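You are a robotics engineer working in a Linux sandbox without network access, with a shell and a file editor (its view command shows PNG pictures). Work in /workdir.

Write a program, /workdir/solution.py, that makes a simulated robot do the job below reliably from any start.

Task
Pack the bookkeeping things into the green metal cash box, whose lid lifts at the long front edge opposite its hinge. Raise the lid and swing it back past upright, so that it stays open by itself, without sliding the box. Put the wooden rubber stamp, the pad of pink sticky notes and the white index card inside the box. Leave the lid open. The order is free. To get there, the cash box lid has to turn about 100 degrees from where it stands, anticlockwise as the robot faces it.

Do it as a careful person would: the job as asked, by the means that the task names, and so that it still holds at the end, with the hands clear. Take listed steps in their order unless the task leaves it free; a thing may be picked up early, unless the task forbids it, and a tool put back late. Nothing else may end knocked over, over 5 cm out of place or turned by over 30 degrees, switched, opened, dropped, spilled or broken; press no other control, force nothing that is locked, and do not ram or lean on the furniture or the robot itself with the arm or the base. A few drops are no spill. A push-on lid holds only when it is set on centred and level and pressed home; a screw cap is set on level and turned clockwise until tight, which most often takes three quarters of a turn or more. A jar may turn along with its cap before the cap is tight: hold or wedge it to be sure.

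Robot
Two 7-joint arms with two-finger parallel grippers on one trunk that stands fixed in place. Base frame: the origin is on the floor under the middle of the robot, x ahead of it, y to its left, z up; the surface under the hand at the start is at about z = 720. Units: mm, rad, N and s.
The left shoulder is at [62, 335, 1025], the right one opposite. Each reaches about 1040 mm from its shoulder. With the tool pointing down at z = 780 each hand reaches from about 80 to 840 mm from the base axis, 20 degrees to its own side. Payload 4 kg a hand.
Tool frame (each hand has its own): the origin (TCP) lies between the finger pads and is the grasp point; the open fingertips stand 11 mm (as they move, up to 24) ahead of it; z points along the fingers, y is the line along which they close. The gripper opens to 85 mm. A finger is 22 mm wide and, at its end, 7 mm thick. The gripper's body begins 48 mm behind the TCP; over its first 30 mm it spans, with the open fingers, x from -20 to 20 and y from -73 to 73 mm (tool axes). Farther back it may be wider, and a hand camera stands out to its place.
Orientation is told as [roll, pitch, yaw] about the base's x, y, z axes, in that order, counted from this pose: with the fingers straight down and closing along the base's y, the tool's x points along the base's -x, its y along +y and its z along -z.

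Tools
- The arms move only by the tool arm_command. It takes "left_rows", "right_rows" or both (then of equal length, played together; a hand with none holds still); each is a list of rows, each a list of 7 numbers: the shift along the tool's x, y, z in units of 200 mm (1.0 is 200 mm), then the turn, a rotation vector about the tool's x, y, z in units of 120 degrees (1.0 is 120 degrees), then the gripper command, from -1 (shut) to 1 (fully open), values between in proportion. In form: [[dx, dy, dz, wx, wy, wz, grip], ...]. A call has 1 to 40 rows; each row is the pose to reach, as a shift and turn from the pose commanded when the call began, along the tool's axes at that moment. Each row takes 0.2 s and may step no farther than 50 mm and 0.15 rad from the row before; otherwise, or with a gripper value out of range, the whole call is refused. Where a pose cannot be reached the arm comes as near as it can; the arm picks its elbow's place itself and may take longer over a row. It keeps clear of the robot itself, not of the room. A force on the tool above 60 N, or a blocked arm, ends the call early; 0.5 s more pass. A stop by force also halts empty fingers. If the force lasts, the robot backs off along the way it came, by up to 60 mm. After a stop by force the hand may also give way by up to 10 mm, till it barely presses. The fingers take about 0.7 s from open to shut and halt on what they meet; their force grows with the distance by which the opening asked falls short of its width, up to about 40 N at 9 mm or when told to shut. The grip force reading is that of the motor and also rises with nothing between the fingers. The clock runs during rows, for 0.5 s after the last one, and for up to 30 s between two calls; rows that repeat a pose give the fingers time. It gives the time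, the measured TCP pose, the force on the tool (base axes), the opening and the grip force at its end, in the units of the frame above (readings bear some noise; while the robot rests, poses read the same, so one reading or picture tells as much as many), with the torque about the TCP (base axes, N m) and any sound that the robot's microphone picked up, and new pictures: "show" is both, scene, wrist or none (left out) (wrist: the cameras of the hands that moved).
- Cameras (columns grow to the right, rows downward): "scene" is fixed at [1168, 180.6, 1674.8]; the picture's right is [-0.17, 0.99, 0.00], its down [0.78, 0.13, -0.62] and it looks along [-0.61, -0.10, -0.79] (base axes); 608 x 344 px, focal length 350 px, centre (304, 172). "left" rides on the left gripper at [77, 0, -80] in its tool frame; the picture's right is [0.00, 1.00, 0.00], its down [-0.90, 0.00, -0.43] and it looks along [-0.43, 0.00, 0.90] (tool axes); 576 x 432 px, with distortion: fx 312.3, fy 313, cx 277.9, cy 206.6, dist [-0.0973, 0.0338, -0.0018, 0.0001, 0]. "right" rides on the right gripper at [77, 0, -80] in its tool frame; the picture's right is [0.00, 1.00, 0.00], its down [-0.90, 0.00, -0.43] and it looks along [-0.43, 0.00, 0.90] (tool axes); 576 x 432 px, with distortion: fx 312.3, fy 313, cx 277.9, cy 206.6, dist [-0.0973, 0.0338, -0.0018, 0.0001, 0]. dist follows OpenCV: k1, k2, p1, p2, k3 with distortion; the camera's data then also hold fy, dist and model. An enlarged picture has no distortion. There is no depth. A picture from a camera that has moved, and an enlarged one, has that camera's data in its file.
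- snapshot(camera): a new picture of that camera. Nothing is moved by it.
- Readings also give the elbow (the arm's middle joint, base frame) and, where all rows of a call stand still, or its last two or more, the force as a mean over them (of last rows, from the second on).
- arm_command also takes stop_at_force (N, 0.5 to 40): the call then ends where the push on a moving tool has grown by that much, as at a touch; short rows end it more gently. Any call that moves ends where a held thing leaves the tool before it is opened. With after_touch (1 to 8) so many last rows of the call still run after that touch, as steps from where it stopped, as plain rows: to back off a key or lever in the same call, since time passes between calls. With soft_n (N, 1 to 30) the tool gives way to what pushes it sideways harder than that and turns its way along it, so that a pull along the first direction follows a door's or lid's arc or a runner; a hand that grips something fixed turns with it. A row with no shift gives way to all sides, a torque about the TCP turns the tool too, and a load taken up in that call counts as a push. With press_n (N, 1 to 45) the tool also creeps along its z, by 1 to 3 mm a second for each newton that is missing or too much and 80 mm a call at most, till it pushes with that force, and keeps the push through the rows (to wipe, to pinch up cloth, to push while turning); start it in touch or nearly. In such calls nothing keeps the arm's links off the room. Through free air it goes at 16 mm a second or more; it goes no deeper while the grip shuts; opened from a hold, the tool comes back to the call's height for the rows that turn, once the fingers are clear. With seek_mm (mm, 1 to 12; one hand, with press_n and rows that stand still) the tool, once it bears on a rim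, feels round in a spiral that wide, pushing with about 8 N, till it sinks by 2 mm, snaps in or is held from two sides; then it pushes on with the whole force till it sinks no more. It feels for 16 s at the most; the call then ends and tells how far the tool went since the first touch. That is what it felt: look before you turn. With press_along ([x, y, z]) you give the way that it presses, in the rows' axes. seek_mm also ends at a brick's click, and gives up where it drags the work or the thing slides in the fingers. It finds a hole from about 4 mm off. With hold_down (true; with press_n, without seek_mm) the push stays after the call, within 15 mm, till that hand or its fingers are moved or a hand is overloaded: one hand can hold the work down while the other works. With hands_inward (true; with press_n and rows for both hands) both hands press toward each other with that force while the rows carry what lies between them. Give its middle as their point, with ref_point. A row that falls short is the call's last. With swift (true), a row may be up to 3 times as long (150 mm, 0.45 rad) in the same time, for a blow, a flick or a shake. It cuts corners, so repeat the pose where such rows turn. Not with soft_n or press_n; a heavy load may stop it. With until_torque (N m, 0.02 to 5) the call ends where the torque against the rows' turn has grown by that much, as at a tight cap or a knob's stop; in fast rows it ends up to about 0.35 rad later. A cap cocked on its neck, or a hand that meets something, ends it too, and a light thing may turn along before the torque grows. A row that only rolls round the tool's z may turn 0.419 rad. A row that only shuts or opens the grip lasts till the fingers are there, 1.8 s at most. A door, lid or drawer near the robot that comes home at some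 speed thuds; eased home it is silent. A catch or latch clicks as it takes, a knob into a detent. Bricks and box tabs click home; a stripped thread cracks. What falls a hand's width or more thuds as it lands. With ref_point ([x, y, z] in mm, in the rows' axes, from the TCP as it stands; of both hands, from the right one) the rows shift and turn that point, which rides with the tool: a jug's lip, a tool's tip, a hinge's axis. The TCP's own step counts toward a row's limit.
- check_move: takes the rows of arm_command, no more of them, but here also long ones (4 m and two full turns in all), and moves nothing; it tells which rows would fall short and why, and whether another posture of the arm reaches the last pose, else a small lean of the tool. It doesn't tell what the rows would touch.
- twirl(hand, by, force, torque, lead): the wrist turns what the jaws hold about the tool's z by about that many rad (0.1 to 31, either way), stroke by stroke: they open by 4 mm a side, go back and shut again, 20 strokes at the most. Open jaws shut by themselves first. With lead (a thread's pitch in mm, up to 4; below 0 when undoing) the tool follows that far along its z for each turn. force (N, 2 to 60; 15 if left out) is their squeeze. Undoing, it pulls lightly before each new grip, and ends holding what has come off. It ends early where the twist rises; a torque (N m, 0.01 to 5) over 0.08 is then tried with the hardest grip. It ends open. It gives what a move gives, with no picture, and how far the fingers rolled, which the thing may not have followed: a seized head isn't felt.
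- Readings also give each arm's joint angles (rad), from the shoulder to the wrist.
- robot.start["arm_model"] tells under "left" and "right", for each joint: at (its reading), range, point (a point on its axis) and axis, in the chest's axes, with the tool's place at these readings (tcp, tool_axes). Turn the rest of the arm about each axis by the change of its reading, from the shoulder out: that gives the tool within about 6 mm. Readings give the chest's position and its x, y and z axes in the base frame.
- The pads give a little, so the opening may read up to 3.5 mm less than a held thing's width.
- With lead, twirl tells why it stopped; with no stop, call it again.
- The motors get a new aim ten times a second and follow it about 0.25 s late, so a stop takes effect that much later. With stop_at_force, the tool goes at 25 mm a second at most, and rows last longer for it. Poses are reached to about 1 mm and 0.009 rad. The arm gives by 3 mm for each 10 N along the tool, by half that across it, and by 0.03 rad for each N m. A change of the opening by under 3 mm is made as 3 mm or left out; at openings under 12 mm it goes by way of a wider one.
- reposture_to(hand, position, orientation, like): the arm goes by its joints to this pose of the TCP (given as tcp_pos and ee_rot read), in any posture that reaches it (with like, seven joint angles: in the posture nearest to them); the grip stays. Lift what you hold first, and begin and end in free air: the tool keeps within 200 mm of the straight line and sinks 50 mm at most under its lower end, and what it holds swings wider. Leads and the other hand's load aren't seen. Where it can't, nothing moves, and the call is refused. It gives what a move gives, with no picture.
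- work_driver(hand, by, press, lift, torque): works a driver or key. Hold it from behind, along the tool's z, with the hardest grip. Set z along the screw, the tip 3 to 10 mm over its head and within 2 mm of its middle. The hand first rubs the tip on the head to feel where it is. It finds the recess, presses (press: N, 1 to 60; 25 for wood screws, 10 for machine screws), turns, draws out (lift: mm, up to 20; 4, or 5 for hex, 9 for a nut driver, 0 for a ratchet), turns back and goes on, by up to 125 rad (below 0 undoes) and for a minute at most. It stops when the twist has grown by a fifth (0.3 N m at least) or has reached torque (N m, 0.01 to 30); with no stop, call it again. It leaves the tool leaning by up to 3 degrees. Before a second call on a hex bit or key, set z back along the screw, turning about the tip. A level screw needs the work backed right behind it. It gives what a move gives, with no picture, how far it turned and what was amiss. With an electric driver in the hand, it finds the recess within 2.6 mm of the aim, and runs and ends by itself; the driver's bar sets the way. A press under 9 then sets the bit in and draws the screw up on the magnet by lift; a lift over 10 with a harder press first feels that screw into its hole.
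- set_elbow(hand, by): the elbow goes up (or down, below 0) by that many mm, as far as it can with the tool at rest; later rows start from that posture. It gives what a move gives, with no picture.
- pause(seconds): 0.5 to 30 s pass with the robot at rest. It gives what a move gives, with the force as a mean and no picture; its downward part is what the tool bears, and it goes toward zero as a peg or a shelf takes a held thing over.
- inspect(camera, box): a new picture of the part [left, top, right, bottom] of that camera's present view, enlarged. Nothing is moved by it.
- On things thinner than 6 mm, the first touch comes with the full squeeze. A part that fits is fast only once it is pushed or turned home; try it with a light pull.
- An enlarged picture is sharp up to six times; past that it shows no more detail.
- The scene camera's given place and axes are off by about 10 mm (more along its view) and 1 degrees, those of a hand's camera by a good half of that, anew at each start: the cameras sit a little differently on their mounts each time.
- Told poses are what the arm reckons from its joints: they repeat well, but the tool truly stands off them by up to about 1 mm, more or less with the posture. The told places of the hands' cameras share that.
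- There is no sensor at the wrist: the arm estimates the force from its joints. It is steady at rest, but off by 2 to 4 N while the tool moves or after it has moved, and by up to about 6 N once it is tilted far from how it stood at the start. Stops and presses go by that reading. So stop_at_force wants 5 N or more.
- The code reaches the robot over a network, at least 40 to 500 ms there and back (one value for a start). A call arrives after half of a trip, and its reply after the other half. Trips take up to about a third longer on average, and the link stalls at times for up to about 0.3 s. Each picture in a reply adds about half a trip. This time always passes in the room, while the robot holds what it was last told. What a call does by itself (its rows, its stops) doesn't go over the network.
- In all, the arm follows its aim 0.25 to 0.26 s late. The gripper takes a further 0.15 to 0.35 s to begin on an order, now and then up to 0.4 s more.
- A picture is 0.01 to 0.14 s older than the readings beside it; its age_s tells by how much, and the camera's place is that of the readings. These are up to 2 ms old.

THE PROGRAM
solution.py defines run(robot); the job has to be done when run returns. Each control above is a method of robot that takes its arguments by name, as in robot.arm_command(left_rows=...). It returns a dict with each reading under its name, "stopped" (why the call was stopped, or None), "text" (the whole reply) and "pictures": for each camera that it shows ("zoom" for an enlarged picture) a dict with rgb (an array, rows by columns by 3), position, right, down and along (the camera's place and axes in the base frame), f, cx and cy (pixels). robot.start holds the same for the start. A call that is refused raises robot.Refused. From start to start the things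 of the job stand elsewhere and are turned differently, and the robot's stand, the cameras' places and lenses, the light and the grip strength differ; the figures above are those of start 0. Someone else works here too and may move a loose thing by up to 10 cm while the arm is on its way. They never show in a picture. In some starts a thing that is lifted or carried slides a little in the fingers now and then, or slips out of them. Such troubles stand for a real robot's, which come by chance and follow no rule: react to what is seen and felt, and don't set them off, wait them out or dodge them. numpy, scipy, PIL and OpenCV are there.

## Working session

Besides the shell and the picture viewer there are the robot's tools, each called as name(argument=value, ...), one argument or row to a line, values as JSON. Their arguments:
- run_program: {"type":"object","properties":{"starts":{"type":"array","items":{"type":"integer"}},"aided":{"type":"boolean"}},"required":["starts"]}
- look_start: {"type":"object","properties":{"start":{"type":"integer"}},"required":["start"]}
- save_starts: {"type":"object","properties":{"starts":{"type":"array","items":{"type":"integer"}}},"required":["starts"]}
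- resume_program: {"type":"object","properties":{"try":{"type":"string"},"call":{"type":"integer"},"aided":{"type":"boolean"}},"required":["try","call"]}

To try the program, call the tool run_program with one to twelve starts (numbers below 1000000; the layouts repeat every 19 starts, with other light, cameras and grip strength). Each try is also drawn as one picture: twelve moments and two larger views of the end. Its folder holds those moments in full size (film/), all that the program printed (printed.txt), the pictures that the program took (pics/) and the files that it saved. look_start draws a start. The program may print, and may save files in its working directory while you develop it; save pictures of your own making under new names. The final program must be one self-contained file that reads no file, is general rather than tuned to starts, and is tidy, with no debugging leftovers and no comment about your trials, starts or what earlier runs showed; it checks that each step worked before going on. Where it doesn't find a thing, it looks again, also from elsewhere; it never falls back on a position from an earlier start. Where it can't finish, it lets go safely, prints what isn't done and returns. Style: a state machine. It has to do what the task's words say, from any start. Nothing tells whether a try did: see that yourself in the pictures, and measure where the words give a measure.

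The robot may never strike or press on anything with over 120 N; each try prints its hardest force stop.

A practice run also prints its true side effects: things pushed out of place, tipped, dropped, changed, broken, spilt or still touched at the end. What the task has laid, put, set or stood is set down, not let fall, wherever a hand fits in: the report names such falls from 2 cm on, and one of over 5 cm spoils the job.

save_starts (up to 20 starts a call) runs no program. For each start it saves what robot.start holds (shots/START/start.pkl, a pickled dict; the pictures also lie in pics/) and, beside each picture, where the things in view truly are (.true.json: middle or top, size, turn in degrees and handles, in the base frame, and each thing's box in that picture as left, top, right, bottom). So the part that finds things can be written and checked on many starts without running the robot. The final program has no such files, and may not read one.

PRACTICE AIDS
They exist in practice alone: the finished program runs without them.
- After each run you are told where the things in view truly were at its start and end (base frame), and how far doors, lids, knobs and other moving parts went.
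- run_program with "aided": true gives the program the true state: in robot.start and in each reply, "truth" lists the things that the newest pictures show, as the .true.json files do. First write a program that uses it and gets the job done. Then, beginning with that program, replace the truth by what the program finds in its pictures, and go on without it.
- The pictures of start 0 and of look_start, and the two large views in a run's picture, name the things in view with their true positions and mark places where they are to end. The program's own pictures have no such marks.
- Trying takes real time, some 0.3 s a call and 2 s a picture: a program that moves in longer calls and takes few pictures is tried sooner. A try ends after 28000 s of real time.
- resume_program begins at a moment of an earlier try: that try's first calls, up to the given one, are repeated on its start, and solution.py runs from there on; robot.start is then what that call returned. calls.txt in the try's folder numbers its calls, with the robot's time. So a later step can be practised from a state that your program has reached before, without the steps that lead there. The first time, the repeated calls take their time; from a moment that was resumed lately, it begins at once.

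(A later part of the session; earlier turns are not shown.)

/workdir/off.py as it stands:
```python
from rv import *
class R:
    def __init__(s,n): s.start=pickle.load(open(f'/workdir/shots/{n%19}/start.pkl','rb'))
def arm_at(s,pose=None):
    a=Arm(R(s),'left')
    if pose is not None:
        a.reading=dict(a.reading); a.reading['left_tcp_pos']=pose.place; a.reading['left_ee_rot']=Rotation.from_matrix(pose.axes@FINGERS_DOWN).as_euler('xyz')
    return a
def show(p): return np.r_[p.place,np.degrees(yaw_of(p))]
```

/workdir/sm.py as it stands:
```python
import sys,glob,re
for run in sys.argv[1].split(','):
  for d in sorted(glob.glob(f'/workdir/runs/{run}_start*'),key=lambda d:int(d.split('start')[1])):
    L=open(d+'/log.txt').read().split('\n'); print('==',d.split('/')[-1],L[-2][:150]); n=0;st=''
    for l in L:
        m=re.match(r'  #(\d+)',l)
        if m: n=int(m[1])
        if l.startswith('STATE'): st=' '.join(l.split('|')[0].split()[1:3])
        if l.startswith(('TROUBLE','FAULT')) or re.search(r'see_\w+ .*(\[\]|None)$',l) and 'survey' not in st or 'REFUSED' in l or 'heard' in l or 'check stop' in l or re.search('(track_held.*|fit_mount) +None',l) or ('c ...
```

run_program(
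  starts=[166,170,141,146,165,144,172,173,174,175,176,177],
  aided=true,
)

```text
start 166: the program ran to its end; ended at 429 s after 285 calls; force stops 0; side effects: none; picture: runs/053_start166/film.png
truly, at the start (base frame, mm): cash box lid middle [483.0, -224.0, 796.0], turned to -0.0 degrees (shut 0.0, open 105.0); rubber stamp middle [557.0, 201.0, 759.0], turned -130.0 degrees; sticky notes middle [578.0, -4.0, 725.0], turned -18.0 degrees; index card middle [726.0, 355.0, 721.0], turned -172.0 degrees; cash box middle [484.0, -223.0, 746.0], turned -45.0 degrees
truly, at the end (base frame, mm): cash box lid middle [576.0, -131.0, 854.0], turned to 105.0 degrees (shut 0.0, open 105.0); rubber stamp middle [399.0, -208.0, 763.0], turned 135.0 degrees; cash box top [484.0, -223.0, 724.0], turned -45.0 degrees; sticky notes middle [483.0, -193.0, 729.0], turned -135.0 degrees; index card middle [530.0, -276.0, 725.0], turned -132.0 degrees; cash box middle [484.0, -223.0, 746.0], turned -45.0 degrees
truly, parts that move: cash box lid turns from 0 (shut) to 105 (open) degrees: -0 at the start, -0 to 105 on the way, 105 at the end
lay_card: fault
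The lid is open and all three things are in the box.

start 170: the program ran to its end; ended at 399 s after 247 calls; force stops 0; side effects: none; picture: runs/053_start170/film.png
truly, at the start (base frame, mm): cash box lid middle [518.0, -189.0, 796.0], turned to -0.0 degrees (shut 0.0, open 105.0); rubber stamp middle [607.0, 30.0, 759.0], turned -99.0 degrees; sticky notes middle [448.0, 37.0, 725.0], turned -44.0 degrees; index card middle [745.0, 218.0, 721.0], turned -28.0 degrees; cash box middle [520.0, -187.0, 746.0], turned -45.0 degrees
truly, at the end (base frame, mm): cash box lid middle [612.0, -95.0, 854.0], turned to 105.0 degrees (shut 0.0, open 105.0); rubber stamp middle [441.0, -137.0, 763.0], turned -135.0 degrees; cash box top [520.0, -187.0, 724.0], turned -45.0 degrees; sticky notes middle [492.0, -187.0, 729.0], turned 135.0 degrees; index card middle [551.0, -223.0, 732.0], turned -45.0 degrees; cash box middle [520.0, -187.0, 746.0], turned -45.0 degrees
truly, parts that move: cash box lid turns from 0 (shut) to 105 (open) degrees: -0 at the start, -0 to 105 on the way, 105 at the end
grasp: the sticky-note pad is not where it was
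lay_card: fault
The lid is open and all three things are in the box.

start 141: the program ran to its end; ended at 421 s after 239 calls; force stops 0; side effects: none; picture: runs/053_start141/film.png
truly, at the start (base frame, mm): cash box lid middle [518.0, -189.0, 796.0], turned to -0.0 degrees (shut 0.0, open 105.0); rubber stamp middle [658.0, 146.0, 759.0], turned -121.0 degrees; sticky notes middle [561.0, 194.0, 725.0], turned 112.0 degrees; index card middle [763.0, 353.0, 721.0], turned -150.0 degrees; cash box middle [520.0, -187.0, 746.0], turned -45.0 degrees
truly, at the end (base frame, mm): cash box lid middle [612.0, -96.0, 854.0], turned to 105.0 degrees (shut 0.0, open 105.0); rubber stamp middle [441.0, -151.0, 763.0], turned -135.0 degrees; cash box top [520.0, -187.0, 724.0], turned -45.0 degrees; sticky notes middle [520.0, -159.0, 729.0], turned 135.0 degrees; index card middle [569.0, -232.0, 725.0], turned -137.0 degrees; cash box middle [520.0, -187.0, 746.0], turned -45.0 degrees
truly, parts that move: cash box lid turns from 0 (shut) to 105 (open) degrees: -0 at the start, -0 to 105 on the way, 105 at the end
grasp: the sticky-note pad is not where it was
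lay_card: fault
The lid is open and all three things are in the box.

start 146: the program ran to its end; ended at 542 s after 289 calls; force stops 0; side effects: none; picture: runs/053_start146/film.png
truly, at the start (base frame, mm): cash box lid middle [518.0, -189.0, 796.0], turned to -0.0 degrees (shut 0.0, open 105.0); rubber stamp middle [597.0, 167.0, 759.0], turned 125.0 degrees; sticky notes middle [535.0, 82.0, 725.0], turned -60.0 degrees; index card middle [725.0, 401.0, 721.0], turned 47.0 degrees; cash box middle [520.0, -187.0, 746.0], turned -45.0 degrees
truly, at the end (base frame, mm): cash box lid middle [612.0, -96.0, 854.0], turned to 105.0 degrees (shut 0.0, open 105.0); rubber stamp middle [434.0, -173.0, 763.0], turned 135.0 degrees; cash box top [520.0, -187.0, 724.0], turned -45.0 degrees; sticky notes middle [520.0, -157.0, 729.0], turned -135.0 degrees; index card middle [567.0, -231.0, 725.0], turned 45.0 degrees; cash box middle [520.0, -187.0, 746.0], turned -45.0 degrees
truly, parts that move: cash box lid turns from 0 (shut) to 105 (open) degrees: -0 at the start, -0 to 105 on the way, 105 at the end
lay_card: fault
The lid is open and all three things are in the box.

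start 165: the program ran to its end; ended at 528 s after 259 calls; force stops 0; side effects: none; picture: runs/053_start165/film.png
truly, at the start (base frame, mm): cash box lid middle [518.0, -189.0, 796.0], turned to -0.0 degrees (shut 0.0, open 105.0); rubber stamp middle [597.0, 167.0, 759.0], turned 125.0 degrees; sticky notes middle [535.0, 82.0, 725.0], turned -60.0 degrees; index card middle [725.0, 401.0, 721.0], turned 47.0 degrees; cash box middle [520.0, -187.0, 746.0], turned -45.0 degrees
truly, at the end (base frame, mm): cash box lid middle [612.0, -95.0, 854.0], turned to 105.0 degrees (shut 0.0, open 105.0); rubber stamp middle [435.0, -172.0, 763.0], turned 135.0 degrees; cash box top [520.0, -187.0, 724.0], turned -45.0 degrees; sticky notes middle [519.0, -158.0, 729.0], turned -45.0 degrees; index card middle [566.0, -234.0, 725.0], turned 45.0 degrees; cash box middle [520.0, -187.0, 746.0], turned -45.0 degrees
truly, parts that move: cash box lid turns from 0 (shut) to 105 (open) degrees: -0 at the start, -0 to 105 on the way, 105 at the end
lay_card: fault
slide_card: the index card is not where it was
The lid is open and all three things are in the box.

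start 144: the program ran to its end; ended at 526 s after 263 calls; force stops 0; side effects: none; picture: runs/053_start144/film.png
truly, at the start (base frame, mm): cash box lid middle [518.0, -189.0, 796.0], turned to -0.0 degrees (shut 0.0, open 105.0); rubber stamp middle [564.0, -46.0, 759.0], turned 78.0 degrees; sticky notes middle [414.0, 23.0, 725.0], turned 106.0 degrees; index card middle [647.0, 228.0, 721.0], turned -153.0 degrees
truly, at the end (base frame, mm): cash box lid middle [612.0, -95.0, 854.0], turned to 105.0 degrees (shut 0.0, open 105.0); rubber stamp middle [442.0, -168.0, 763.0], turned 135.0 degrees; cash box top [520.0, -187.0, 724.0], turned -45.0 degrees; sticky notes middle [520.0, -162.0, 729.0], turned 45.0 degrees; index card middle [571.0, -233.0, 725.0], turned -136.0 degrees; cash box middle [520.0, -187.0, 746.0], turned -45.0 degrees
truly, parts that move: cash box lid turns from 0 (shut) to 105 (open) degrees: -0 at the start, -0 to 105 on the way, 105 at the end
lay_card: fault
The lid is open and all three things are in the box.

start 172: the program ran to its end; ended at 510 s after 240 calls; force stops 0; side effects: none; picture: runs/053_start172/film.png
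truly, at the start (base frame, mm): cash box lid middle [483.0, -224.0, 796.0], turned to -0.0 degrees (shut 0.0, open 105.0); rubber stamp middle [594.0, -33.0, 759.0], turned -6.0 degrees; sticky notes middle [491.0, 153.0, 725.0], turned 39.0 degrees; index card middle [636.0, 152.0, 721.0], turned -52.0 degrees
truly, at the end (base frame, mm): cash box lid middle [576.0, -131.0, 854.0], turned to 105.0 degrees (shut 0.0, open 105.0); rubber stamp middle [405.0, -203.0, 763.0], turned -45.0 degrees; cash box top [484.0, -223.0, 724.0], turned -45.0 degrees; sticky notes middle [483.0, -196.0, 729.0], turned -46.0 degrees; index card middle [514.0, -247.0, 733.0], turned 134.0 degrees; cash box middle [484.0, -223.0, 746.0], turned -45.0 degrees
truly, parts that move: cash box lid turns from 0 (shut) to 105 (open) degrees: -0 at the start, -0 to 105 on the way, 105 at the end
lay_card: fault
lay_card: stopped in row 8 (left hand): the held thing left the tool; the commanded pose is now the measured one
The lid is open and all three things are in the box.

start 173: the program ran to its end; ended at 335 s after 192 calls; force stops 0; side effects: none; picture: runs/053_start173/film.png
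truly, at the start (base frame, mm): cash box lid middle [518.0, -260.0, 796.0], turned to -0.0 degrees (shut 0.0, open 105.0); rubber stamp middle [572.0, -101.0, 759.0], turned -137.0 degrees; sticky notes middle [572.0, 150.0, 725.0], turned -73.0 degrees; index card middle [712.0, 271.0, 721.0], turned -43.0 degrees; cash box middle [520.0, -258.0, 746.0], turned -45.0 degrees
truly, at the end (base frame, mm): cash box lid middle [612.0, -166.0, 854.0], turned to 105.0 degrees (shut 0.0, open 105.0); rubber stamp middle [435.0, -241.0, 763.0], turned 135.0 degrees; cash box top [520.0, -258.0, 724.0], turned -45.0 degrees; sticky notes middle [505.0, -229.0, 729.0], turned 134.0 degrees; index card middle [552.0, -291.0, 731.0], turned -45.0 degrees; cash box middle [520.0, -258.0, 746.0], turned -45.0 degrees
truly, parts that move: cash box lid turns from 0 (shut) to 105 (open) degrees: -0 at the start, -0 to 105 on the way, 105 at the end
lay_card: fault
The lid is open and all three things are in the box.

start 174: the program ran to its end; ended at 325 s after 223 calls; force stops 0; side effects: none; picture: runs/053_start174/film.png
truly, at the start (base frame, mm): cash box lid middle [518.0, -189.0, 796.0], turned to -0.0 degrees (shut 0.0, open 105.0); rubber stamp middle [648.0, 11.0, 759.0], turned -39.0 degrees; sticky notes middle [421.0, 64.0, 725.0], turned 20.0 degrees; index card middle [751.0, 205.0, 721.0], turned 115.0 degrees; cash box middle [520.0, -187.0, 746.0], turned -45.0 degrees
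truly, at the end (base frame, mm): cash box lid middle [612.0, -96.0, 854.0], turned to 105.0 degrees (shut 0.0, open 105.0); rubber stamp middle [425.0, -186.0, 765.0], turned -45.0 degrees; cash box top [520.0, -188.0, 724.0], turned -45.0 degrees; sticky notes middle [470.0, -145.0, 729.0], turned -135.0 degrees; index card middle [539.0, -209.0, 730.0], turned 141.0 degrees; cash box middle [520.0, -188.0, 746.0], turned -45.0 degrees
truly, parts that move: cash box lid turns from 0 (shut) to 105 (open) degrees: -0 at the start, -0 to 105 on the way, 105 at the end
set_down: stopped in row 6 (left hand): the held thing left the tool; the commanded pose is now the measured one
lay_card: fault
The lid is open and all three things are in the box.

start 175: the program ran to its end; ended at 368 s after 207 calls; force stops 0; side effects: none; picture: runs/053_start175/film.png
truly, at the start (base frame, mm): cash box lid middle [553.0, -154.0, 796.0], turned to -0.0 degrees (shut 0.0, open 105.0); rubber stamp middle [712.0, 234.0, 759.0], turned -169.0 degrees; sticky notes middle [549.0, 141.0, 725.0], turned 33.0 degrees; index card middle [841.0, 306.0, 721.0], turned -110.0 degrees; cash box middle [555.0, -152.0, 746.0], turned -45.0 degrees
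truly, at the end (base frame, mm): cash box lid middle [647.0, -60.0, 854.0], turned to 105.0 degrees (shut 0.0, open 105.0); rubber stamp middle [471.0, -136.0, 763.0], turned 135.0 degrees; cash box top [555.0, -152.0, 724.0], turned -45.0 degrees; sticky notes middle [555.0, -123.0, 729.0], turned -135.0 degrees; index card middle [604.0, -205.0, 725.0], turned -134.0 degrees; cash box middle [555.0, -152.0, 746.0], turned -45.0 degrees
truly, parts that move: cash box lid turns from 0 (shut) to 105 (open) degrees: -0 at the start, -0 to 105 on the way, 105 at the end
lay_card: fault
The lid is open and all three things are in the box.

start 176: the program ran to its end; ended at 301 s after 186 calls; force stops 0; side effects: none; picture: runs/053_start176/film.png
truly, at the start (base frame, mm): cash box lid middle [518.0, -189.0, 796.0], turned to -0.0 degrees (shut 0.0, open 105.0); rubber stamp middle [567.0, 228.0, 759.0], turned -156.0 degrees; sticky notes middle [546.0, 7.0, 725.0], turned -95.0 degrees; index card middle [747.0, 331.0, 721.0], turned 102.0 degrees
truly, at the end (base frame, mm): cash box lid middle [612.0, -96.0, 854.0], turned to 105.0 degrees (shut 0.0, open 105.0); rubber stamp middle [434.0, -175.0, 763.0], turned 138.0 degrees; cash box top [520.0, -187.0, 724.0], turned -45.0 degrees; sticky notes middle [519.0, -160.0, 729.0], turned 135.0 degrees; index card middle [543.0, -218.0, 733.0], turned 134.0 degrees; cash box middle [520.0, -187.0, 746.0], turned -45.0 degrees
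truly, parts that move: cash box lid turns from 0 (shut) to 105 (open) degrees: -0 at the start, -0 to 105 on the way, 105 at the end
lay_card: fault
The lid is open and all three things are in the box.

start 177: the program ran to its end; ended at 394 s after 216 calls; force stops 0; side effects: sticky notes was let fall 3 cm into its place; picture: runs/053_start177/film.png
truly, at the start (base frame, mm): cash box lid middle [554.0, -224.0, 796.0], turned to -0.0 degrees (shut 0.0, open 105.0); rubber stamp middle [713.0, 42.0, 759.0], turned -160.0 degrees; sticky notes middle [590.0, 185.0, 725.0], turned -171.0 degrees; index card middle [738.0, 298.0, 721.0], turned 64.0 degrees
truly, at the end (base frame, mm): cash box lid middle [647.0, -131.0, 854.0], turned to 105.0 degrees (shut 0.0, open 105.0); rubber stamp middle [472.0, -207.0, 763.0], turned 130.0 degrees; cash box top [555.0, -223.0, 724.0], turned -45.0 degrees; sticky notes middle [538.0, -176.0, 729.0], turned 44.0 degrees; index card middle [601.0, -269.0, 725.0], turned 46.0 degrees; cash box middle [555.0, -223.0, 746.0], turned -45.0 degrees
truly, parts that move: cash box lid turns from 0 (shut) to 105 (open) degrees: -0 at the start, -0 to 105 on the way, 105 at the end
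set_down: stopped in row 10 (left hand): the held thing left the tool; the commanded pose is now the measured one
lay_card: fault
The lid is open and all three things are in the box.
The sticky-note pad was not set down: it slipped out of the fingers and fell into the box.
```

```bash
cd /workdir; python3 sm.py 053 | cut -c1-150; grep "STATE\|TROUBLE" runs/053_start174/log.txt | cut -c1-270; tail -14 runs/053_start174/log.txt | cut -c1-330
```

```text
== 053_start141 END cpu 41.518406055 {'box': 1, 'survey': 1, 'lid': 1, 'sticky-note pad': 2, ('find anew', 'sticky-note pad'): 1, 'recover': 2, 'index
   42 grasp sticky-note | TROUBLE grasp the sticky-note pad is not where it was
   122 lay_card index | FAULT drop index card [ 69.8 165.8 50.2]
   125 lay_card index | TROUBLE lay_card fault
== 053_start144 END cpu 43.689533835 {'box': 1, 'survey': 1, ('park', 'rubber stamp'): 1, 'lid': 2, 'sticky-note pad': 1, 'index card': 2, 'recover': 
   63 open_lid sticky-note | heard: click']
   151 lay_card index | FAULT drop index card [ 47.9 160.4 49.6]
   154 lay_card index | TROUBLE lay_card fault
== 053_start146 END cpu 56.481558879 {'box': 1, 'survey': 1, ('park', 'sticky-note pad'): 1, 'lid': 1, 'sticky-note pad': 1, 'index card': 3, 'recover
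   138 lay_card index | FAULT drop index card [155.6 164.9 94.2]
   141 lay_card index | TROUBLE lay_card fault
== 053_start165 END cpu 48.55930638 {'box': 1, 'survey': 1, 'lid': 1, 'sticky-note pad': 1, 'index card': 4, 'recover': 2, ('park', 'rubber stamp'): 1
   91 lay_card index | FAULT drop index card [130.8 170.2 69.5]
   94 lay_card index | TROUBLE lay_card fault
   146 slide_card index | TROUBLE slide_card the index card is not where it was
   159 locate index |  see_table_edge None
== 053_start166 END cpu 48.602107398 {'box': 1, 'survey': 1, ('park', 'sticky-note pad'): 1, 'lid': 1, 'sticky-note pad': 1, 'index card': 3, 'recover
   133 lay_card index | FAULT drop index card [160. 179.6 75.8]
   136 lay_card index | TROUBLE lay_card fault
== 053_start170 END cpu 43.711324772 {'box': 1, 'survey': 1, ('park', 'rubber stamp'): 1, ('park', 'sticky-note pad'): 1, 'lid': 1, 'sticky-note pad':
   21 find_parking rubber |  see_table_edge None
   111 grasp sticky-note | TROUBLE grasp the sticky-note pad is not where it was
   154 locate index |  see_table_edge None
   191 lay_card index | FAULT drop index card [ 56.9 179.2 74.5]
   194 lay_card index | TROUBLE lay_card fault
== 053_start172 END cpu 42.992274708 {'box': 1, 'survey': 1, 'lid': 1, 'sticky-note pad': 1, 'index card': 2, 'recover': 2, ('put', 'index card'): 1, 
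   103 lay_card index | FAULT drop index card [213.5 176.4 83.4]
   106 lay_card index | TROUBLE lay_card fault
   114 lay_card index | TROUBLE lay_card stopped in row 8 (left hand): the held thing left the tool; the commanded pose is now the measured one
== 053_start173 END cpu 40.377627462 {'box': 1, 'survey': 1, ('park', 'rubber stamp'): 1, 'lid': 1, 'sticky-note pad': 1, 'index card': 1, 'recover': 
   132 lay_card index | FAULT drop index card [ 30.3 178.5 70.7]
   135 lay_card index | TROUBLE lay_card fault
== 053_start174 END cpu 40.692079114 {'box': 1, 'survey': 1, 'lid': 1, 'sticky-note pad': 2, 'recover': 2, 'index card': 1, ('put', 'index card'): 1, 
   55 set_down sticky-note | TROUBLE set_down stopped in row 6 (left hand): the held thing left the tool; the commanded pose is now the measured one
   100 locate index |  see_table_edge None
   136 lay_card index | FAULT drop index card [136.8 189.2 65.8]
   139 lay_card index | TROUBLE lay_card fault
   216 check rubber |  see_solid rubber stamp []
== 053_start175 END cpu 41.946307672 {'box': 1, 'survey': 1, 'lid': 1, 'sticky-note pad': 1, 'index card': 2, 'recover': 1, 'rubber stamp': 1, 'review
   68 locate index |  see_table_edge None
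   104 lay_card index | FAULT drop index card [130.2 190.3 51.2]
   107 lay_card index | TROUBLE lay_card fault
== 053_start176 END cpu 33.189210534 {'box': 1, 'survey': 1, ('park', 'sticky-note pad'): 1, 'lid': 1, 'sticky-note pad': 1, 'index card': 1, 'recover
   128 lay_card index | FAULT drop index card [176.1 197.6 80.9]
   131 lay_card index | TROUBLE lay_card fault
== 053_start177 END cpu 43.753572217 {'box': 1, 'survey': 1, 'lid': 1, 'sticky-note pad': 1, 'recover': 2, 'index card': 2, 'rubber stamp': 1, 'review
   59 set_down sticky-note | TROUBLE set_down stopped in row 10 (left hand): the held thing left the tool; the commanded pose is now the measured one
   98 lay_card index | FAULT drop index card [ 42.3 170.3 50. ]
   101 lay_card index | TROUBLE lay_card fault
STATE find_box None | box None 0.0 edge None {}
STATE survey None | box [ 520.9 -186.2  720.    45. ] 0.0 edge None {}
STATE open_lid sticky-note pad | box [ 520.9 -186.2  720.    45. ] 0.0 edge [552.2 264.1 720.  134.9] {'sticky': array([421. ,  63.9, 720. ,  20.1]), 'rubber': array([646.7,  10.6, 720. , 144.4])}
STATE locate sticky-note pad | box [ 520.  -188.3  720.    45. ] 105.0 edge [552.2 264.1 720.  134.9] {'sticky': array([421. ,  63.9, 720. ,  20.1]), 'rubber': array([646.7,  10.6, 720. , 144.4])}
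STATE grasp sticky-note pad | box [ 520.  -188.3  720.    45. ] 105.0 edge [552.2 264.1 720.  134.9] {'rubber': array([646.7,  10.6, 720. , 144.4]), 'sticky': array([420.5,  64.3, 720. ,  20.2])}
STATE set_down sticky-note pad | box [ 520.  -188.3  720.    45. ] 105.0 edge [552.2 264.1 720.  134.9] {'rubber': array([646.7,  10.6, 720. , 144.4]), 'sticky': array([420.5,  64.1, 720. ,  20.3])}
TROUBLE set_down stopped in row 6 (left hand): the held thing left the tool; the commanded pose is now the measured one
STATE recover sticky-note pad | box [ 520.  -188.3  720.    45. ] 105.0 edge [552.2 264.1 720.  134.9] {'rubber': array([646.7,  10.6, 720. , 144.4]), 'sticky': array([420.5,  64.1, 720. ,  20.3])}
STATE check sticky-note pad | box [ 520.  -188.3  720.    45. ] 105.0 edge [552.2 264.1 720.  134.9] {'rubber': array([646.7,  10.6, 720. , 144.4]), 'sticky': array([428.8, -85. , 720. ,   0. ])}
STATE locate sticky-note pad | box [ 520.  -188.3  720.    45. ] 105.0 edge [552.2 264.1 720.  134.9] {'rubber': array([646.7,  10.6, 720. , 144.4]), 'sticky': array([389. , -51.9, 720. ,  44.7])}
STATE grasp sticky-note pad | box [ 520.  -188.3  720.    45. ] 105.0 edge [552.2 264.1 720.  134.9] {'rubber': array([646.7,  10.6, 720. , 144.4]), 'sticky': array([389.6, -52.3, 720. ,  44.7])}
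STATE set_down sticky-note pad | box [ 520.  -188.3  720.    45. ] 105.0 edge [552.2 264.1 720.  134.9] {'rubber': array([646.7,  10.6, 720. , 144.4]), 'sticky': array([389.1, -52.4, 720. ,  44.6])}
STATE check sticky-note pad | box [ 520.  -188.3  720.    45. ] 105.0 edge [552.2 264.1 720.  134.9] {'rubber': array([646.7,  10.6, 720. , 144.4]), 'sticky': array([ 520., -160.,  724.,  -45.])}
STATE locate index card | box [ 520.  -188.3  720.    45. ] 105.0 edge [552.2 264.1 720.  134.9] {'rubber': array([646.7,  10.6, 720. , 144.4]), 'sticky': array([ 520.1, -159.7,  724. ,   45. ])}
STATE slide_card index card | box [ 520.  -188.3  720.    45. ] 105.0 edge [552.2 264.1 720.  134.9] {'rubber': array([646.7,  10.6, 720. , 144.4]), 'sticky': array([ 520.1, -159.7,  724. ,   45. ]), 'index ': array([751.2, 204.6, 720. , 115.1])}
STATE pinch_card index card | box [ 520.  -188.3  720.    45. ] 105.0 edge [621.8 334.  720.  134.9] {'rubber': array([646.7,  10.6, 720. , 144.4]), 'sticky': array([ 520.1, -159.7,  724. ,   45. ]), 'index ': array([632.4, 323.3, 720. , 116.3])}
STATE lay_card index card | box [ 520.  -188.3  720.    45. ] 105.0 edge [621.8 334.  720.  134.9] {'rubber': array([646.7,  10.6, 720. , 144.4]), 'sticky': array([ 520.1, -159.7,  724. ,   45. ]), 'index ': array([632.4, 323.3, 720. , 116.3])}
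TROUBLE lay_card fault
STATE recover index card | box [ 520.  -188.3  720.    45. ] 105.0 edge [621.8 334.  720.  134.9] {'rubber': array([646.7,  10.6, 720. , 144.4]), 'sticky': array([ 520.1, -159.7,  724. ,   45. ]), 'index ': array([632.4, 323.3, 720. , 116.3])}
STATE lay_card index card | box [ 520.  -188.3  720.    45. ] 105.0 edge [621.8 334.  720.  134.9] {'rubber': array([646.7,  10.6, 720. , 144.4]), 'sticky': array([ 520.1, -159.7,  724. ,   45. ]), 'index ': array([632.4, 323.3, 720. , 116.3])}
STATE check index card | box [ 520.  -188.3  720.    45. ] 105.0 edge [621.8 334.  720.  134.9] {'rubber': array([646.7,  10.6, 720. , 144.4]), 'sticky': array([ 520.1, -159.7,  724. ,   45. ]), 'index ': array([ 558.1, -226.4,  724. ,   45. ])}
STATE locate rubber stamp | box [ 520.  -188.3  720.    45. ] 105.0 edge [621.8 334.  720.  134.9] {'rubber': array([646.7,  10.6, 720. , 144.4]), 'sticky': array([ 520.1, -159.7,  724. ,   45. ]), 'index ': array([ 538.1, -210.3,  724. ,  142.7])}
STATE grasp rubber stamp | box [ 520.  -188.3  720.    45. ] 105.0 edge [621.8 334.  720.  134.9] {'sticky': array([ 520.1, -159.7,  724. ,   45. ]), 'index ': array([ 538.1, -210.3,  724. ,  142.7]), 'rubber': array([648.3,  10.9, 720. , 141. ])}
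STATE set_down rubber stamp | box [ 520.  -188.3  720.    45. ] 105.0 edge [621.8 334.  720.  134.9] {'sticky': array([ 520.1, -159.7,  724. ,   45. ]), 'index ': array([ 538.1, -210.3,  724. ,  142.7]), 'rubber': array([648.5,  11.4, 720. , 141.3])}
STATE check rubber stamp | box [ 520.  -188.3  720.    45. ] 105.0 edge [621.8 334.  720.  134.9] {'sticky': array([ 520.1, -159.7,  724. ,   45. ]), 'index ': array([ 538.1, -210.3,  724. ,  142.7]), 'rubber': array([386.9, -55.4, 720. , 134.9])}
STATE locate rubber stamp | box [ 520.  -188.3  720.    45. ] 105.0 edge [621.8 334.  720.  134.9] {'sticky': array([ 520.1, -159.7,  724. ,   45. ]), 'index ': array([ 538.1, -210.3,  724. ,  142.7]), 'rubber': array([390.5, -51.7, 720. , 133.9])}
STATE grasp rubber stamp | box [ 520.  -188.3  720.    45. ] 105.0 edge [621.8 334.  720.  134.9] {'sticky': array([ 520.1, -159.7,  724. ,   45. ]), 'index ': array([ 538.1, -210.3,  724. ,  142.7]), 'rubber': array([390.9, -51.6, 720. , 133.9])}
STATE set_down rubber stamp | box [ 520.  -188.3  720.    45. ] 105.0 edge [621.8 334.  720.  134.9] {'sticky': array([ 520.1, -159.7,  724. ,   45. ]), 'index ': array([ 538.1, -210.3,  724. ,  142.7]), 'rubber': array([389.9, -52.4, 720. , 134.4])}
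STATE check rubber stamp | box [ 520.  -188.3  720.    45. ] 105.0 edge [621.8 334.  720.  134.9] {'sticky': array([ 520.1, -159.7,  724. ,   45. ]), 'index ': array([ 538.1, -210.3,  724. ,  142.7]), 'rubber': array([ 435.2, -174.2,  724. ,  135. ])}
STATE review rubber stamp | box [ 520.  -188.3  720.    45. ] 105.0 edge [621.8 334.  720.  134.9] {'sticky': array([ 520.1, -159.7,  724. ,   45. ]), 'index ': array([ 538.1, -210.3,  724. ,  142.7]), 'rubber': array([ 426.6, -188. ,  720. ,   45. ])}
STATE finish rubber stamp | box [ 520.  -188.3  720.    45. ] 105.0 edge [621.8 334.  720.  134.9] {'sticky': array([ 520.1, -159.7,  724. ,   45. ]), 'index ': array([ 538.1, -210.3,  724. ,  142.7]), 'rubber': array([ 426.6, -188. ,  720. ,   45. ])}
STATE report rubber stamp | box [ 520.  -188.3  720.    45. ] 105.0 edge [621.8 334.  720.  134.9] {'sticky': array([ 520.1, -159.7,  724. ,   45. ]), 'index ': array([ 538.1, -210.3,  724. ,  142.7]), 'rubber': array([ 426.6, -188. ,  720. ,   45. ])}
      see_colour_in_box rubber stamp [ 426.6 -188.   720.    45. ]
STATE review rubber stamp | box [ 520.  -188.3  720.    45. ] 105.0 edge [621.8 334.  720.  134.9] {'sticky': array([ 520.1, -159.7,  724. ,   45. ]), 'index ': array([ 538.1, -210.3,  724. ,  142.7]), 'rubber': array([ 426.6, -188. ,  720. ,   45. ])}
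  #218 arm_ l n=4 t 320.0 [450.4, -108.3, 957.7] F [-1.1, 1.0, -2.4] w 85.2 0.0 q [0.9, 0.47, 0.08, 1.64, -0.07, 0.62, 0.08]  
  #219 snap left [('cash box l', [612.0, -96.0, 854.0], 105.0, None), ('rubber sta', [425.0, -186.0, 765.0], -45.0, 15), ('sticky not', [470.0, -145.0, 729.0], -135.0, 0), ('index card', [539.0, -209.0, 730.0], 141.0, 5), ('cash box', [520.0, -188.0, 746.0], -45.0, 0)]
      see_colour_in_box sticky-note pad [ 469.3 -141.8  720.    45. ]
      see_colour_in_box index card [ 546.4 -221.2  720.    45. ]
      see_colour_in_box rubber stamp [ 423.5 -189.   720.    45. ]
  #221 arm_ l n=13 t 323.6 [499.5, 265.3, 1003.0] F [-0.8, -0.5, -1.1] w 85.2 0.1 q [0.14, 0.36, 0.0, 1.55, -0.01, 1.23, 1.43]  
  #222 arm_ l n=1 t 324.4 [501.4, 265.1, 1004.6] F [-1.1, -0.7, -0.5] w 85.2 0.1 q [0.15, 0.36, 0.0, 1.54, 0.0, 1.23, 1.43]  
  #223 snap right [('cash box l', [612.0, -96.0, 854.0], 105.0, None), ('rubber sta', [425.0, -186.0, 765.0], -45.0, 15), ('sticky not', [470.0, -145.0, 729.0], -135.0, 0), ('index card', [539.0, -209.0, 730.0], 141.0, 5), ('cash box', [520.0, -188.0, 746.0], -45.0, 0)]
      track_box  (0.99, array([ 517. , -187.9,  720. ,   44.7]), 105.0)
STATE finish rubber stamp | box [ 520.  -188.3  720.    45. ] 105.0 edge [621.8 334.  720.  134.9] {'sticky': array([ 520.1, -159.7,  724. ,   45. ]), 'index ': array([ 538.1, -210.3,  724. ,  142.7]), 'rubber': array([ 426.6, -188. ,  720. ,   45. ])}
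STATE report rubber stamp | box [ 520.  -188.3  720.    45. ] 105.0 edge [621.8 334.  720.  134.9] {'sticky': array([ 520.1, -159.7,  724. ,   45. ]), 'index ': array([ 538.1, -210.3,  724. ,  142.7]), 'rubber': array([ 426.6, -188. ,  720. ,   45. ])}
END cpu 40.692079114 {'box': 1, 'survey': 1, 'lid': 1, 'sticky-note pad': 2, 'recover': 2, 'index card': 1, ('put', 'index card'): 1, 'rubber stamp': 2, ('take anew', 'rubber stamp'): 1, 'review': 1}
```

View /workdir/runs/053_start174/film.png

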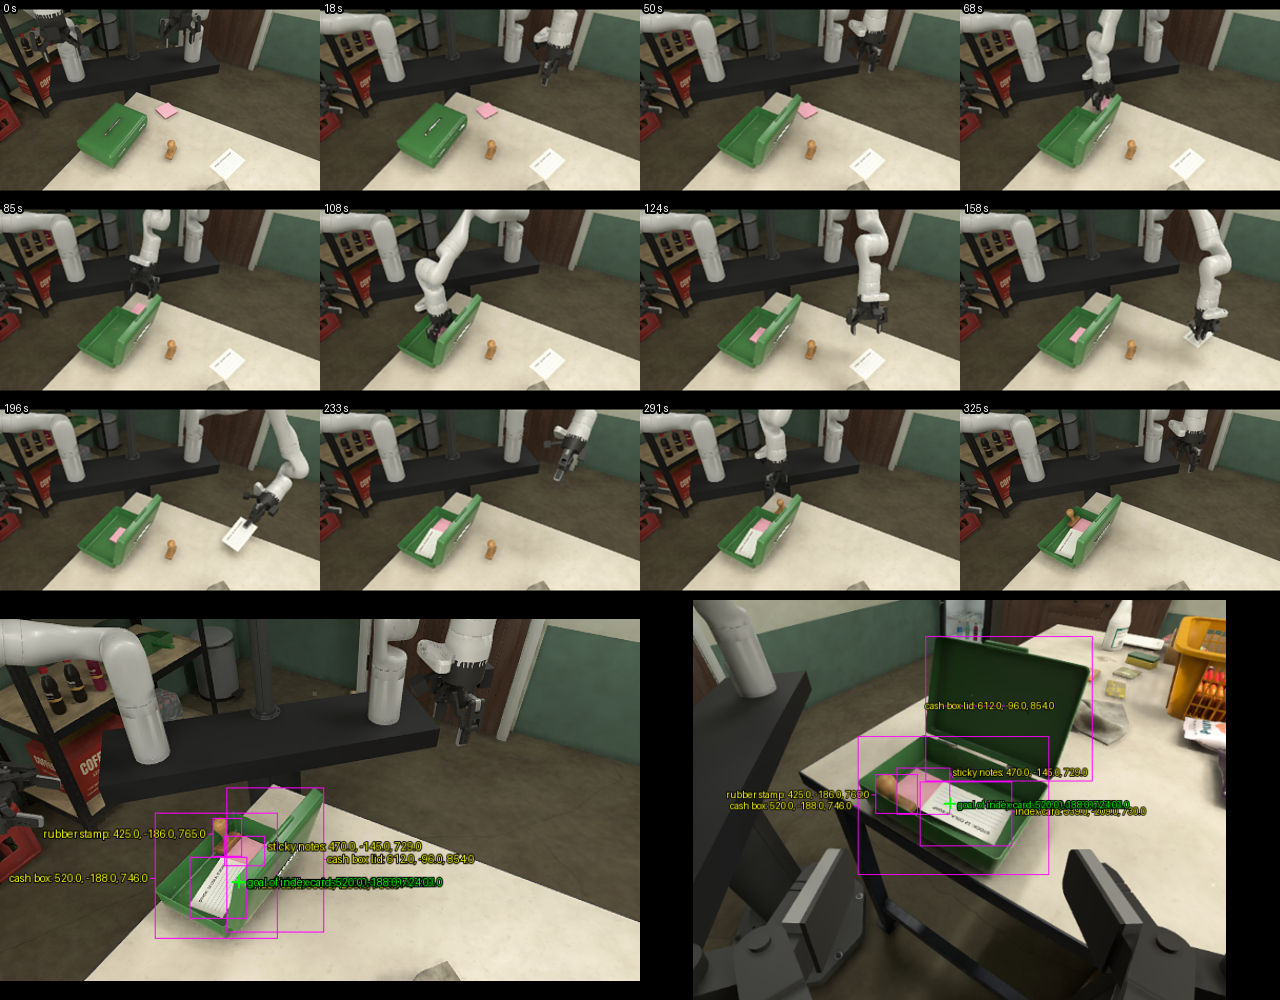

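```bash
cd /workdir; awk '/STATE lay_card/{n++} n>=1' runs/053_start174/log.txt | head -36 | sed -e "s/('cash box l[^)]*), //" -e "s/, ('cash box'.*//" | cut -c1-260; python3 t44.py 053
```

```text
STATE lay_card index card | box [ 520.  -188.3  720.    45. ] 105.0 edge [621.8 334.  720.  134.9] {'rubber': array([646.7,  10.6, 720. , 144.4]), 'sticky': array([ 520.1, -159.7,  724. ,   45. ]), 'index ': array([632.4, 323.3, 720. , 116.3])}
      carry index card len 448 z 58.0 72.0 72.0 inside 70.0 twist [-155. -135.] cpu 0.1
  #135 arm_ l n=11 t 198.4 [462.2, 72.0, 828.5] F [-2.9, 1.4, -0.6] w 2.3 36.8 q [0.34, 0.59, 0.04, 2.31, 0.97, -0.53, 1.14]  
  #136 arm_ l n=1 t 199.2 [463.9, 70.6, 827.2] F [-2.4, 0.5, 1.0] w 2.3 36.6 q [0.33, 0.6, 0.04, 2.3, 0.97, -0.53, 1.13]  
FAULT drop index card [136.8 189.2  65.8]
  #137 arm_ l n=3 t 201.0 [464.0, 70.9, 827.6] F [-1.7, 0.5, 0.3] w 40.0 0.0 q [0.33, 0.6, 0.04, 2.3, 0.97, -0.53, 1.13]  
  #138 paus l n=0 t 202.1 [464.0, 70.9, 827.6] F [-1.7, 0.6, 0.5] w 40.0 0.1 q [0.33, 0.6, 0.04, 2.3, 0.97, -0.53, 1.13]  
  #139 arm_ l n=3 t 204.1 [464.0, 70.9, 827.5] F [-1.8, 0.4, 0.3] w 2.3 37.1 q [0.33, 0.6, 0.04, 2.3, 0.97, -0.53, 1.13]  
TROUBLE lay_card fault
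STATE recover index card | box [ 520.  -188.3  720.    45. ] 105.0 edge [621.8 334.  720.  134.9] {'rubber': array([646.7,  10.6, 720. , 144.4]), 'sticky': array([ 520.1, -159.7,  724. ,   45. ]), 'index ': array([632.4, 323.3, 720. , 116.3])}
  #140 paus l n=0 t 205.7 [464.0, 70.9, 827.5] F [-1.7, 0.5, 0.4] w 2.3 37.2 q [0.33, 0.6, 0.04, 2.3, 0.97, -0.53, 1.13]  
  #141 arm_ l n=3 t 206.9 [464.5, 70.6, 857.5] F [-0.9, 0.2, -1.2] w 2.3 36.9 q [0.27, 0.51, -0.04, 2.28, 1.12, -0.44, 0.98]  
STATE lay_card index card | box [ 520.  -188.3  720.    45. ] 105.0 edge [621.8 334.  720.  134.9] {'rubber': array([646.7,  10.6, 720. , 144.4]), 'sticky': array([ 520.1, -159.7,  724. ,   45. ]), 'index ': array([632.4, 323.3, 720. , 116.3])}
      carry index card len 141 z 95.0 95.0 72.0 inside 109.0 twist [-142. -135.] cpu 0.0
  #143 arm_ l n=5 t 209.2 [378.8, -47.0, 840.5] F [-2.7, 0.5, 1.1] w 2.3 37.0 q [0.93, 0.51, 0.06, 2.16, 0.58, -0.02, 0.89]  
  #144 snap right [('rubber sta', [648.0, 11.0, 759.0], -39.0, 0), ('sticky not', [520.0, -160.0, 729.0], -135.0, 0), ('index card', [399.0, -71.0, 783.0], 139.0, 62)
      track_box  (0.99, array([ 517. , -187.8,  720. ,   44.7]), 105.0)
      carry index card len 283 z 72.0 138.0 113.0 inside 124.0 twist [-135. -136.] cpu 1.4
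  #146 arm_ l n=11 t 214.1 [529.2, -195.4, 866.1] F [-0.8, 0.8, 0.2] w 2.3 36.2 q [1.13, 0.81, 0.42, 1.82, 0.46, -0.4, 0.88]  
  #147 snap right [('rubber sta', [648.0, 11.0, 759.0], -39.0, 0), ('sticky not', [520.0, -160.0, 729.0], -135.0, 0), ('index card', [564.0, -235.0, 826.0], 137.0, 38)
      track_held index card [ 2.3 -0.  11.8  2.1]
  #148 arm_ l n=1 t 215.6 [525.2, -186.3, 874.7] F [-0.5, 0.2, 0.8] w 2.3 37.2 q [1.07, 0.77, 0.38, 1.86, 0.52, -0.44, 0.88]  
  #149 arm_ l n=1 t 216.4 [526.7, -184.6, 872.9] F [-1.2, 0.6, -0.1] w 2.3 37.1 q [1.06, 0.77, 0.37, 1.85, 0.53, -0.43, 0.87]  
  #150 arm_ l n=14 stop_at t 219.8 [526.2, -185.6, 807.2] F [-0.9, 2.3, -0.5] w 2.3 37.3 q [1.1, 0.93, 0.42, 1.86, 0.4, -0.59, 0.93]  
  #151 arm_ l n=13 t 223.7 [512.7, -169.7, 783.0] F [-1.4, -0.3, 0.9] w 70.9 0.0 q [0.95, 0.88, 0.2, 1.77, 0.65, -0.25, 0.81]  
  #152 arm_ l n=4 t 225.8 [502.0, -157.8, 812.7] F [-2.7, 1.3, 0.0] w 70.9 0.0 q [0.93, 0.79, 0.18, 1.82, 0.68, -0.22, 0.81]  
  #153 arm_ l n=4 t 227.2 [502.8, -157.3, 879.6] F [-1.6, -0.2, -0.4] w 70.9 0.0 q [0.77, 0.66, -0.06, 1.78, 0.78, -0.0, 0.79]  
  #155 arm_ l n=24 t 232.7 [602.8, 264.5, 1004.3] F [-0.8, 0.2, -1.2] w 85.2 0.1 q [-0.98, 0.82, -1.36, 1.73, 0.51, 0.66, 2.0]  
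  #156 arm_ l n=1 t 233.5 [600.9, 265.3, 1005.2] F [-1.0, 1.3, -0.4] w 85.2 0.1 q [-0.98, 0.81, -1.37, 1.74, 0.51, 0.66, 2.0]  
  #157 repo l n=0 t 238.4 [501.8, 264.7, 1004.9] F [-0.7, 0.7, -0.3] w 85.2 0.0 q [0.31, 0.36, 0.23, 1.55, -0.08, 1.24, 1.51]  
STATE check index card | box [ 520.  -188.3  720.    45. ] 105.0 edge [621.8 334.  720.  134.9] {'rubber': array([646.7,  10.6, 720. , 144.4]), 'sticky': array([ 520.1, -159.7,  724. ,   45. ]), 'index ': array([ 558.1, -226.4,  724. ,   45. ])}
  #159 arm_ l n=23 t 243.8 [525.5, -186.7, 839.4] F [-1.1, 1.2, 0.6] w 85.2 0.0 q [0.94, 0.84, 0.2, 1.36, -0.29, 0.54, 0.22]  
  #160 arm_ l n=1 t 244.5 [522.6, -187.3, 839.2] F [-1.5, -0.1, -1.0] w 85.2 0.0 q [0.95, 0.84, 0.2, 1.36, -0.29, 0.55, 0.22]  
  #161 snap left [('rubber sta', [648.0, 11.0, 759.0], -39.0, 0), ('sticky not', [470.0, -145.0, 729.0], -135.0, 0), ('index card', [539.0, -209.0, 730.0], 142.0, 5)
      see_sheet index card [(0.82, array([ 538.1, -210.3,  724. ,  142.7]), 1.0)]
STATE locate rubber stamp | box [ 520.  -188.3  720.    45. ] 105.0 edge [621.8 334.  720.  134.9] {'rubber': array([646.7,  10.6, 720. , 144.4]), 'sticky': array([ 520.1, -159.7,  724. ,   45. ]), 'index ': array([ 538.1, -210.3,  724. ,  142.7])}
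053_start141 53 centre 25 tilt 38 cornersz [ 3.  3. 49. 50.] grip [18. 50.] sq 86 lastz 62 room [22, 23, 21, 14, 9] cardroom 12
053_start144 56 centre 28 tilt 44 cornersz [ 3.  3. 56. 56.] grip [15. 48.] sq 83 lastz 62 room [23, 22, 21, 15, 9] cardroom 12
053_start146 53 centre 25 tilt 38 cornersz [ 3.  3. 50. 50.] grip [ 2. 50.] sq 90 lastz 62 room [29, 28, 22, 14, 10] cardroom 12
053_start165 52 centre 28 tilt 44 cornersz [ 3.  3. 56. 56.] grip [ 1. 48.] sq -89 lastz 62 room [41, 34, 26, 16, 10] cardroom 12
053_start166 41 centre 28 tilt 44 cornersz [ 3.  3. 56. 56.] grip [-49.  42.] sq 89 lastz 52 room [14, 11, 10, 9, 10] cardroom 12
053_start170 58 centre 41 tilt 38 cornersz [ 3.  3. 81. 81.] grip [56.  1.] sq 1 lastz 60 room [27, 26, 27, 20, 11] cardroom 12
053_start172 59 centre 38 tilt 32 cornersz [ 3.  8. 70. 75.] grip [51. -6.] sq -7 lastz 60 room [10, 11, 16, 18, 10] cardroom 11
053_start173 58 centre 41 tilt 38 cornersz [ 3.  3. 81. 81.] grip [52.  1.] sq 2 lastz 60 room [27, 25, 26, 19, 11] cardroom 12
053_start174 58 centre 41 tilt 38 cornersz [ 3.  3. 81. 81.] grip [55. -1.] sq -1 lastz 60 room [26, 26, 26, 19, 11] cardroom 12
053_start175 53 centre 25 tilt 38 cornersz [ 3.  3. 50. 50.] grip [ 1. 49.] sq -88 lastz 62 room [28, 28, 22, 14, 10] cardroom 12
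053_start176 66 centre 41 tilt 32 cornersz [ 3. 19. 65. 80.] grip [49. 18.] sq 22 lastz 60 room [15, 15, 18, 18, 10] cardroom 11
053_start177 45 centre 28 tilt 44 cornersz [ 3.  3. 56. 56.] grip [ 2. 51.] sq 89 lastz 61 room [43, 39, 33, 26, 17] cardroom 12
```

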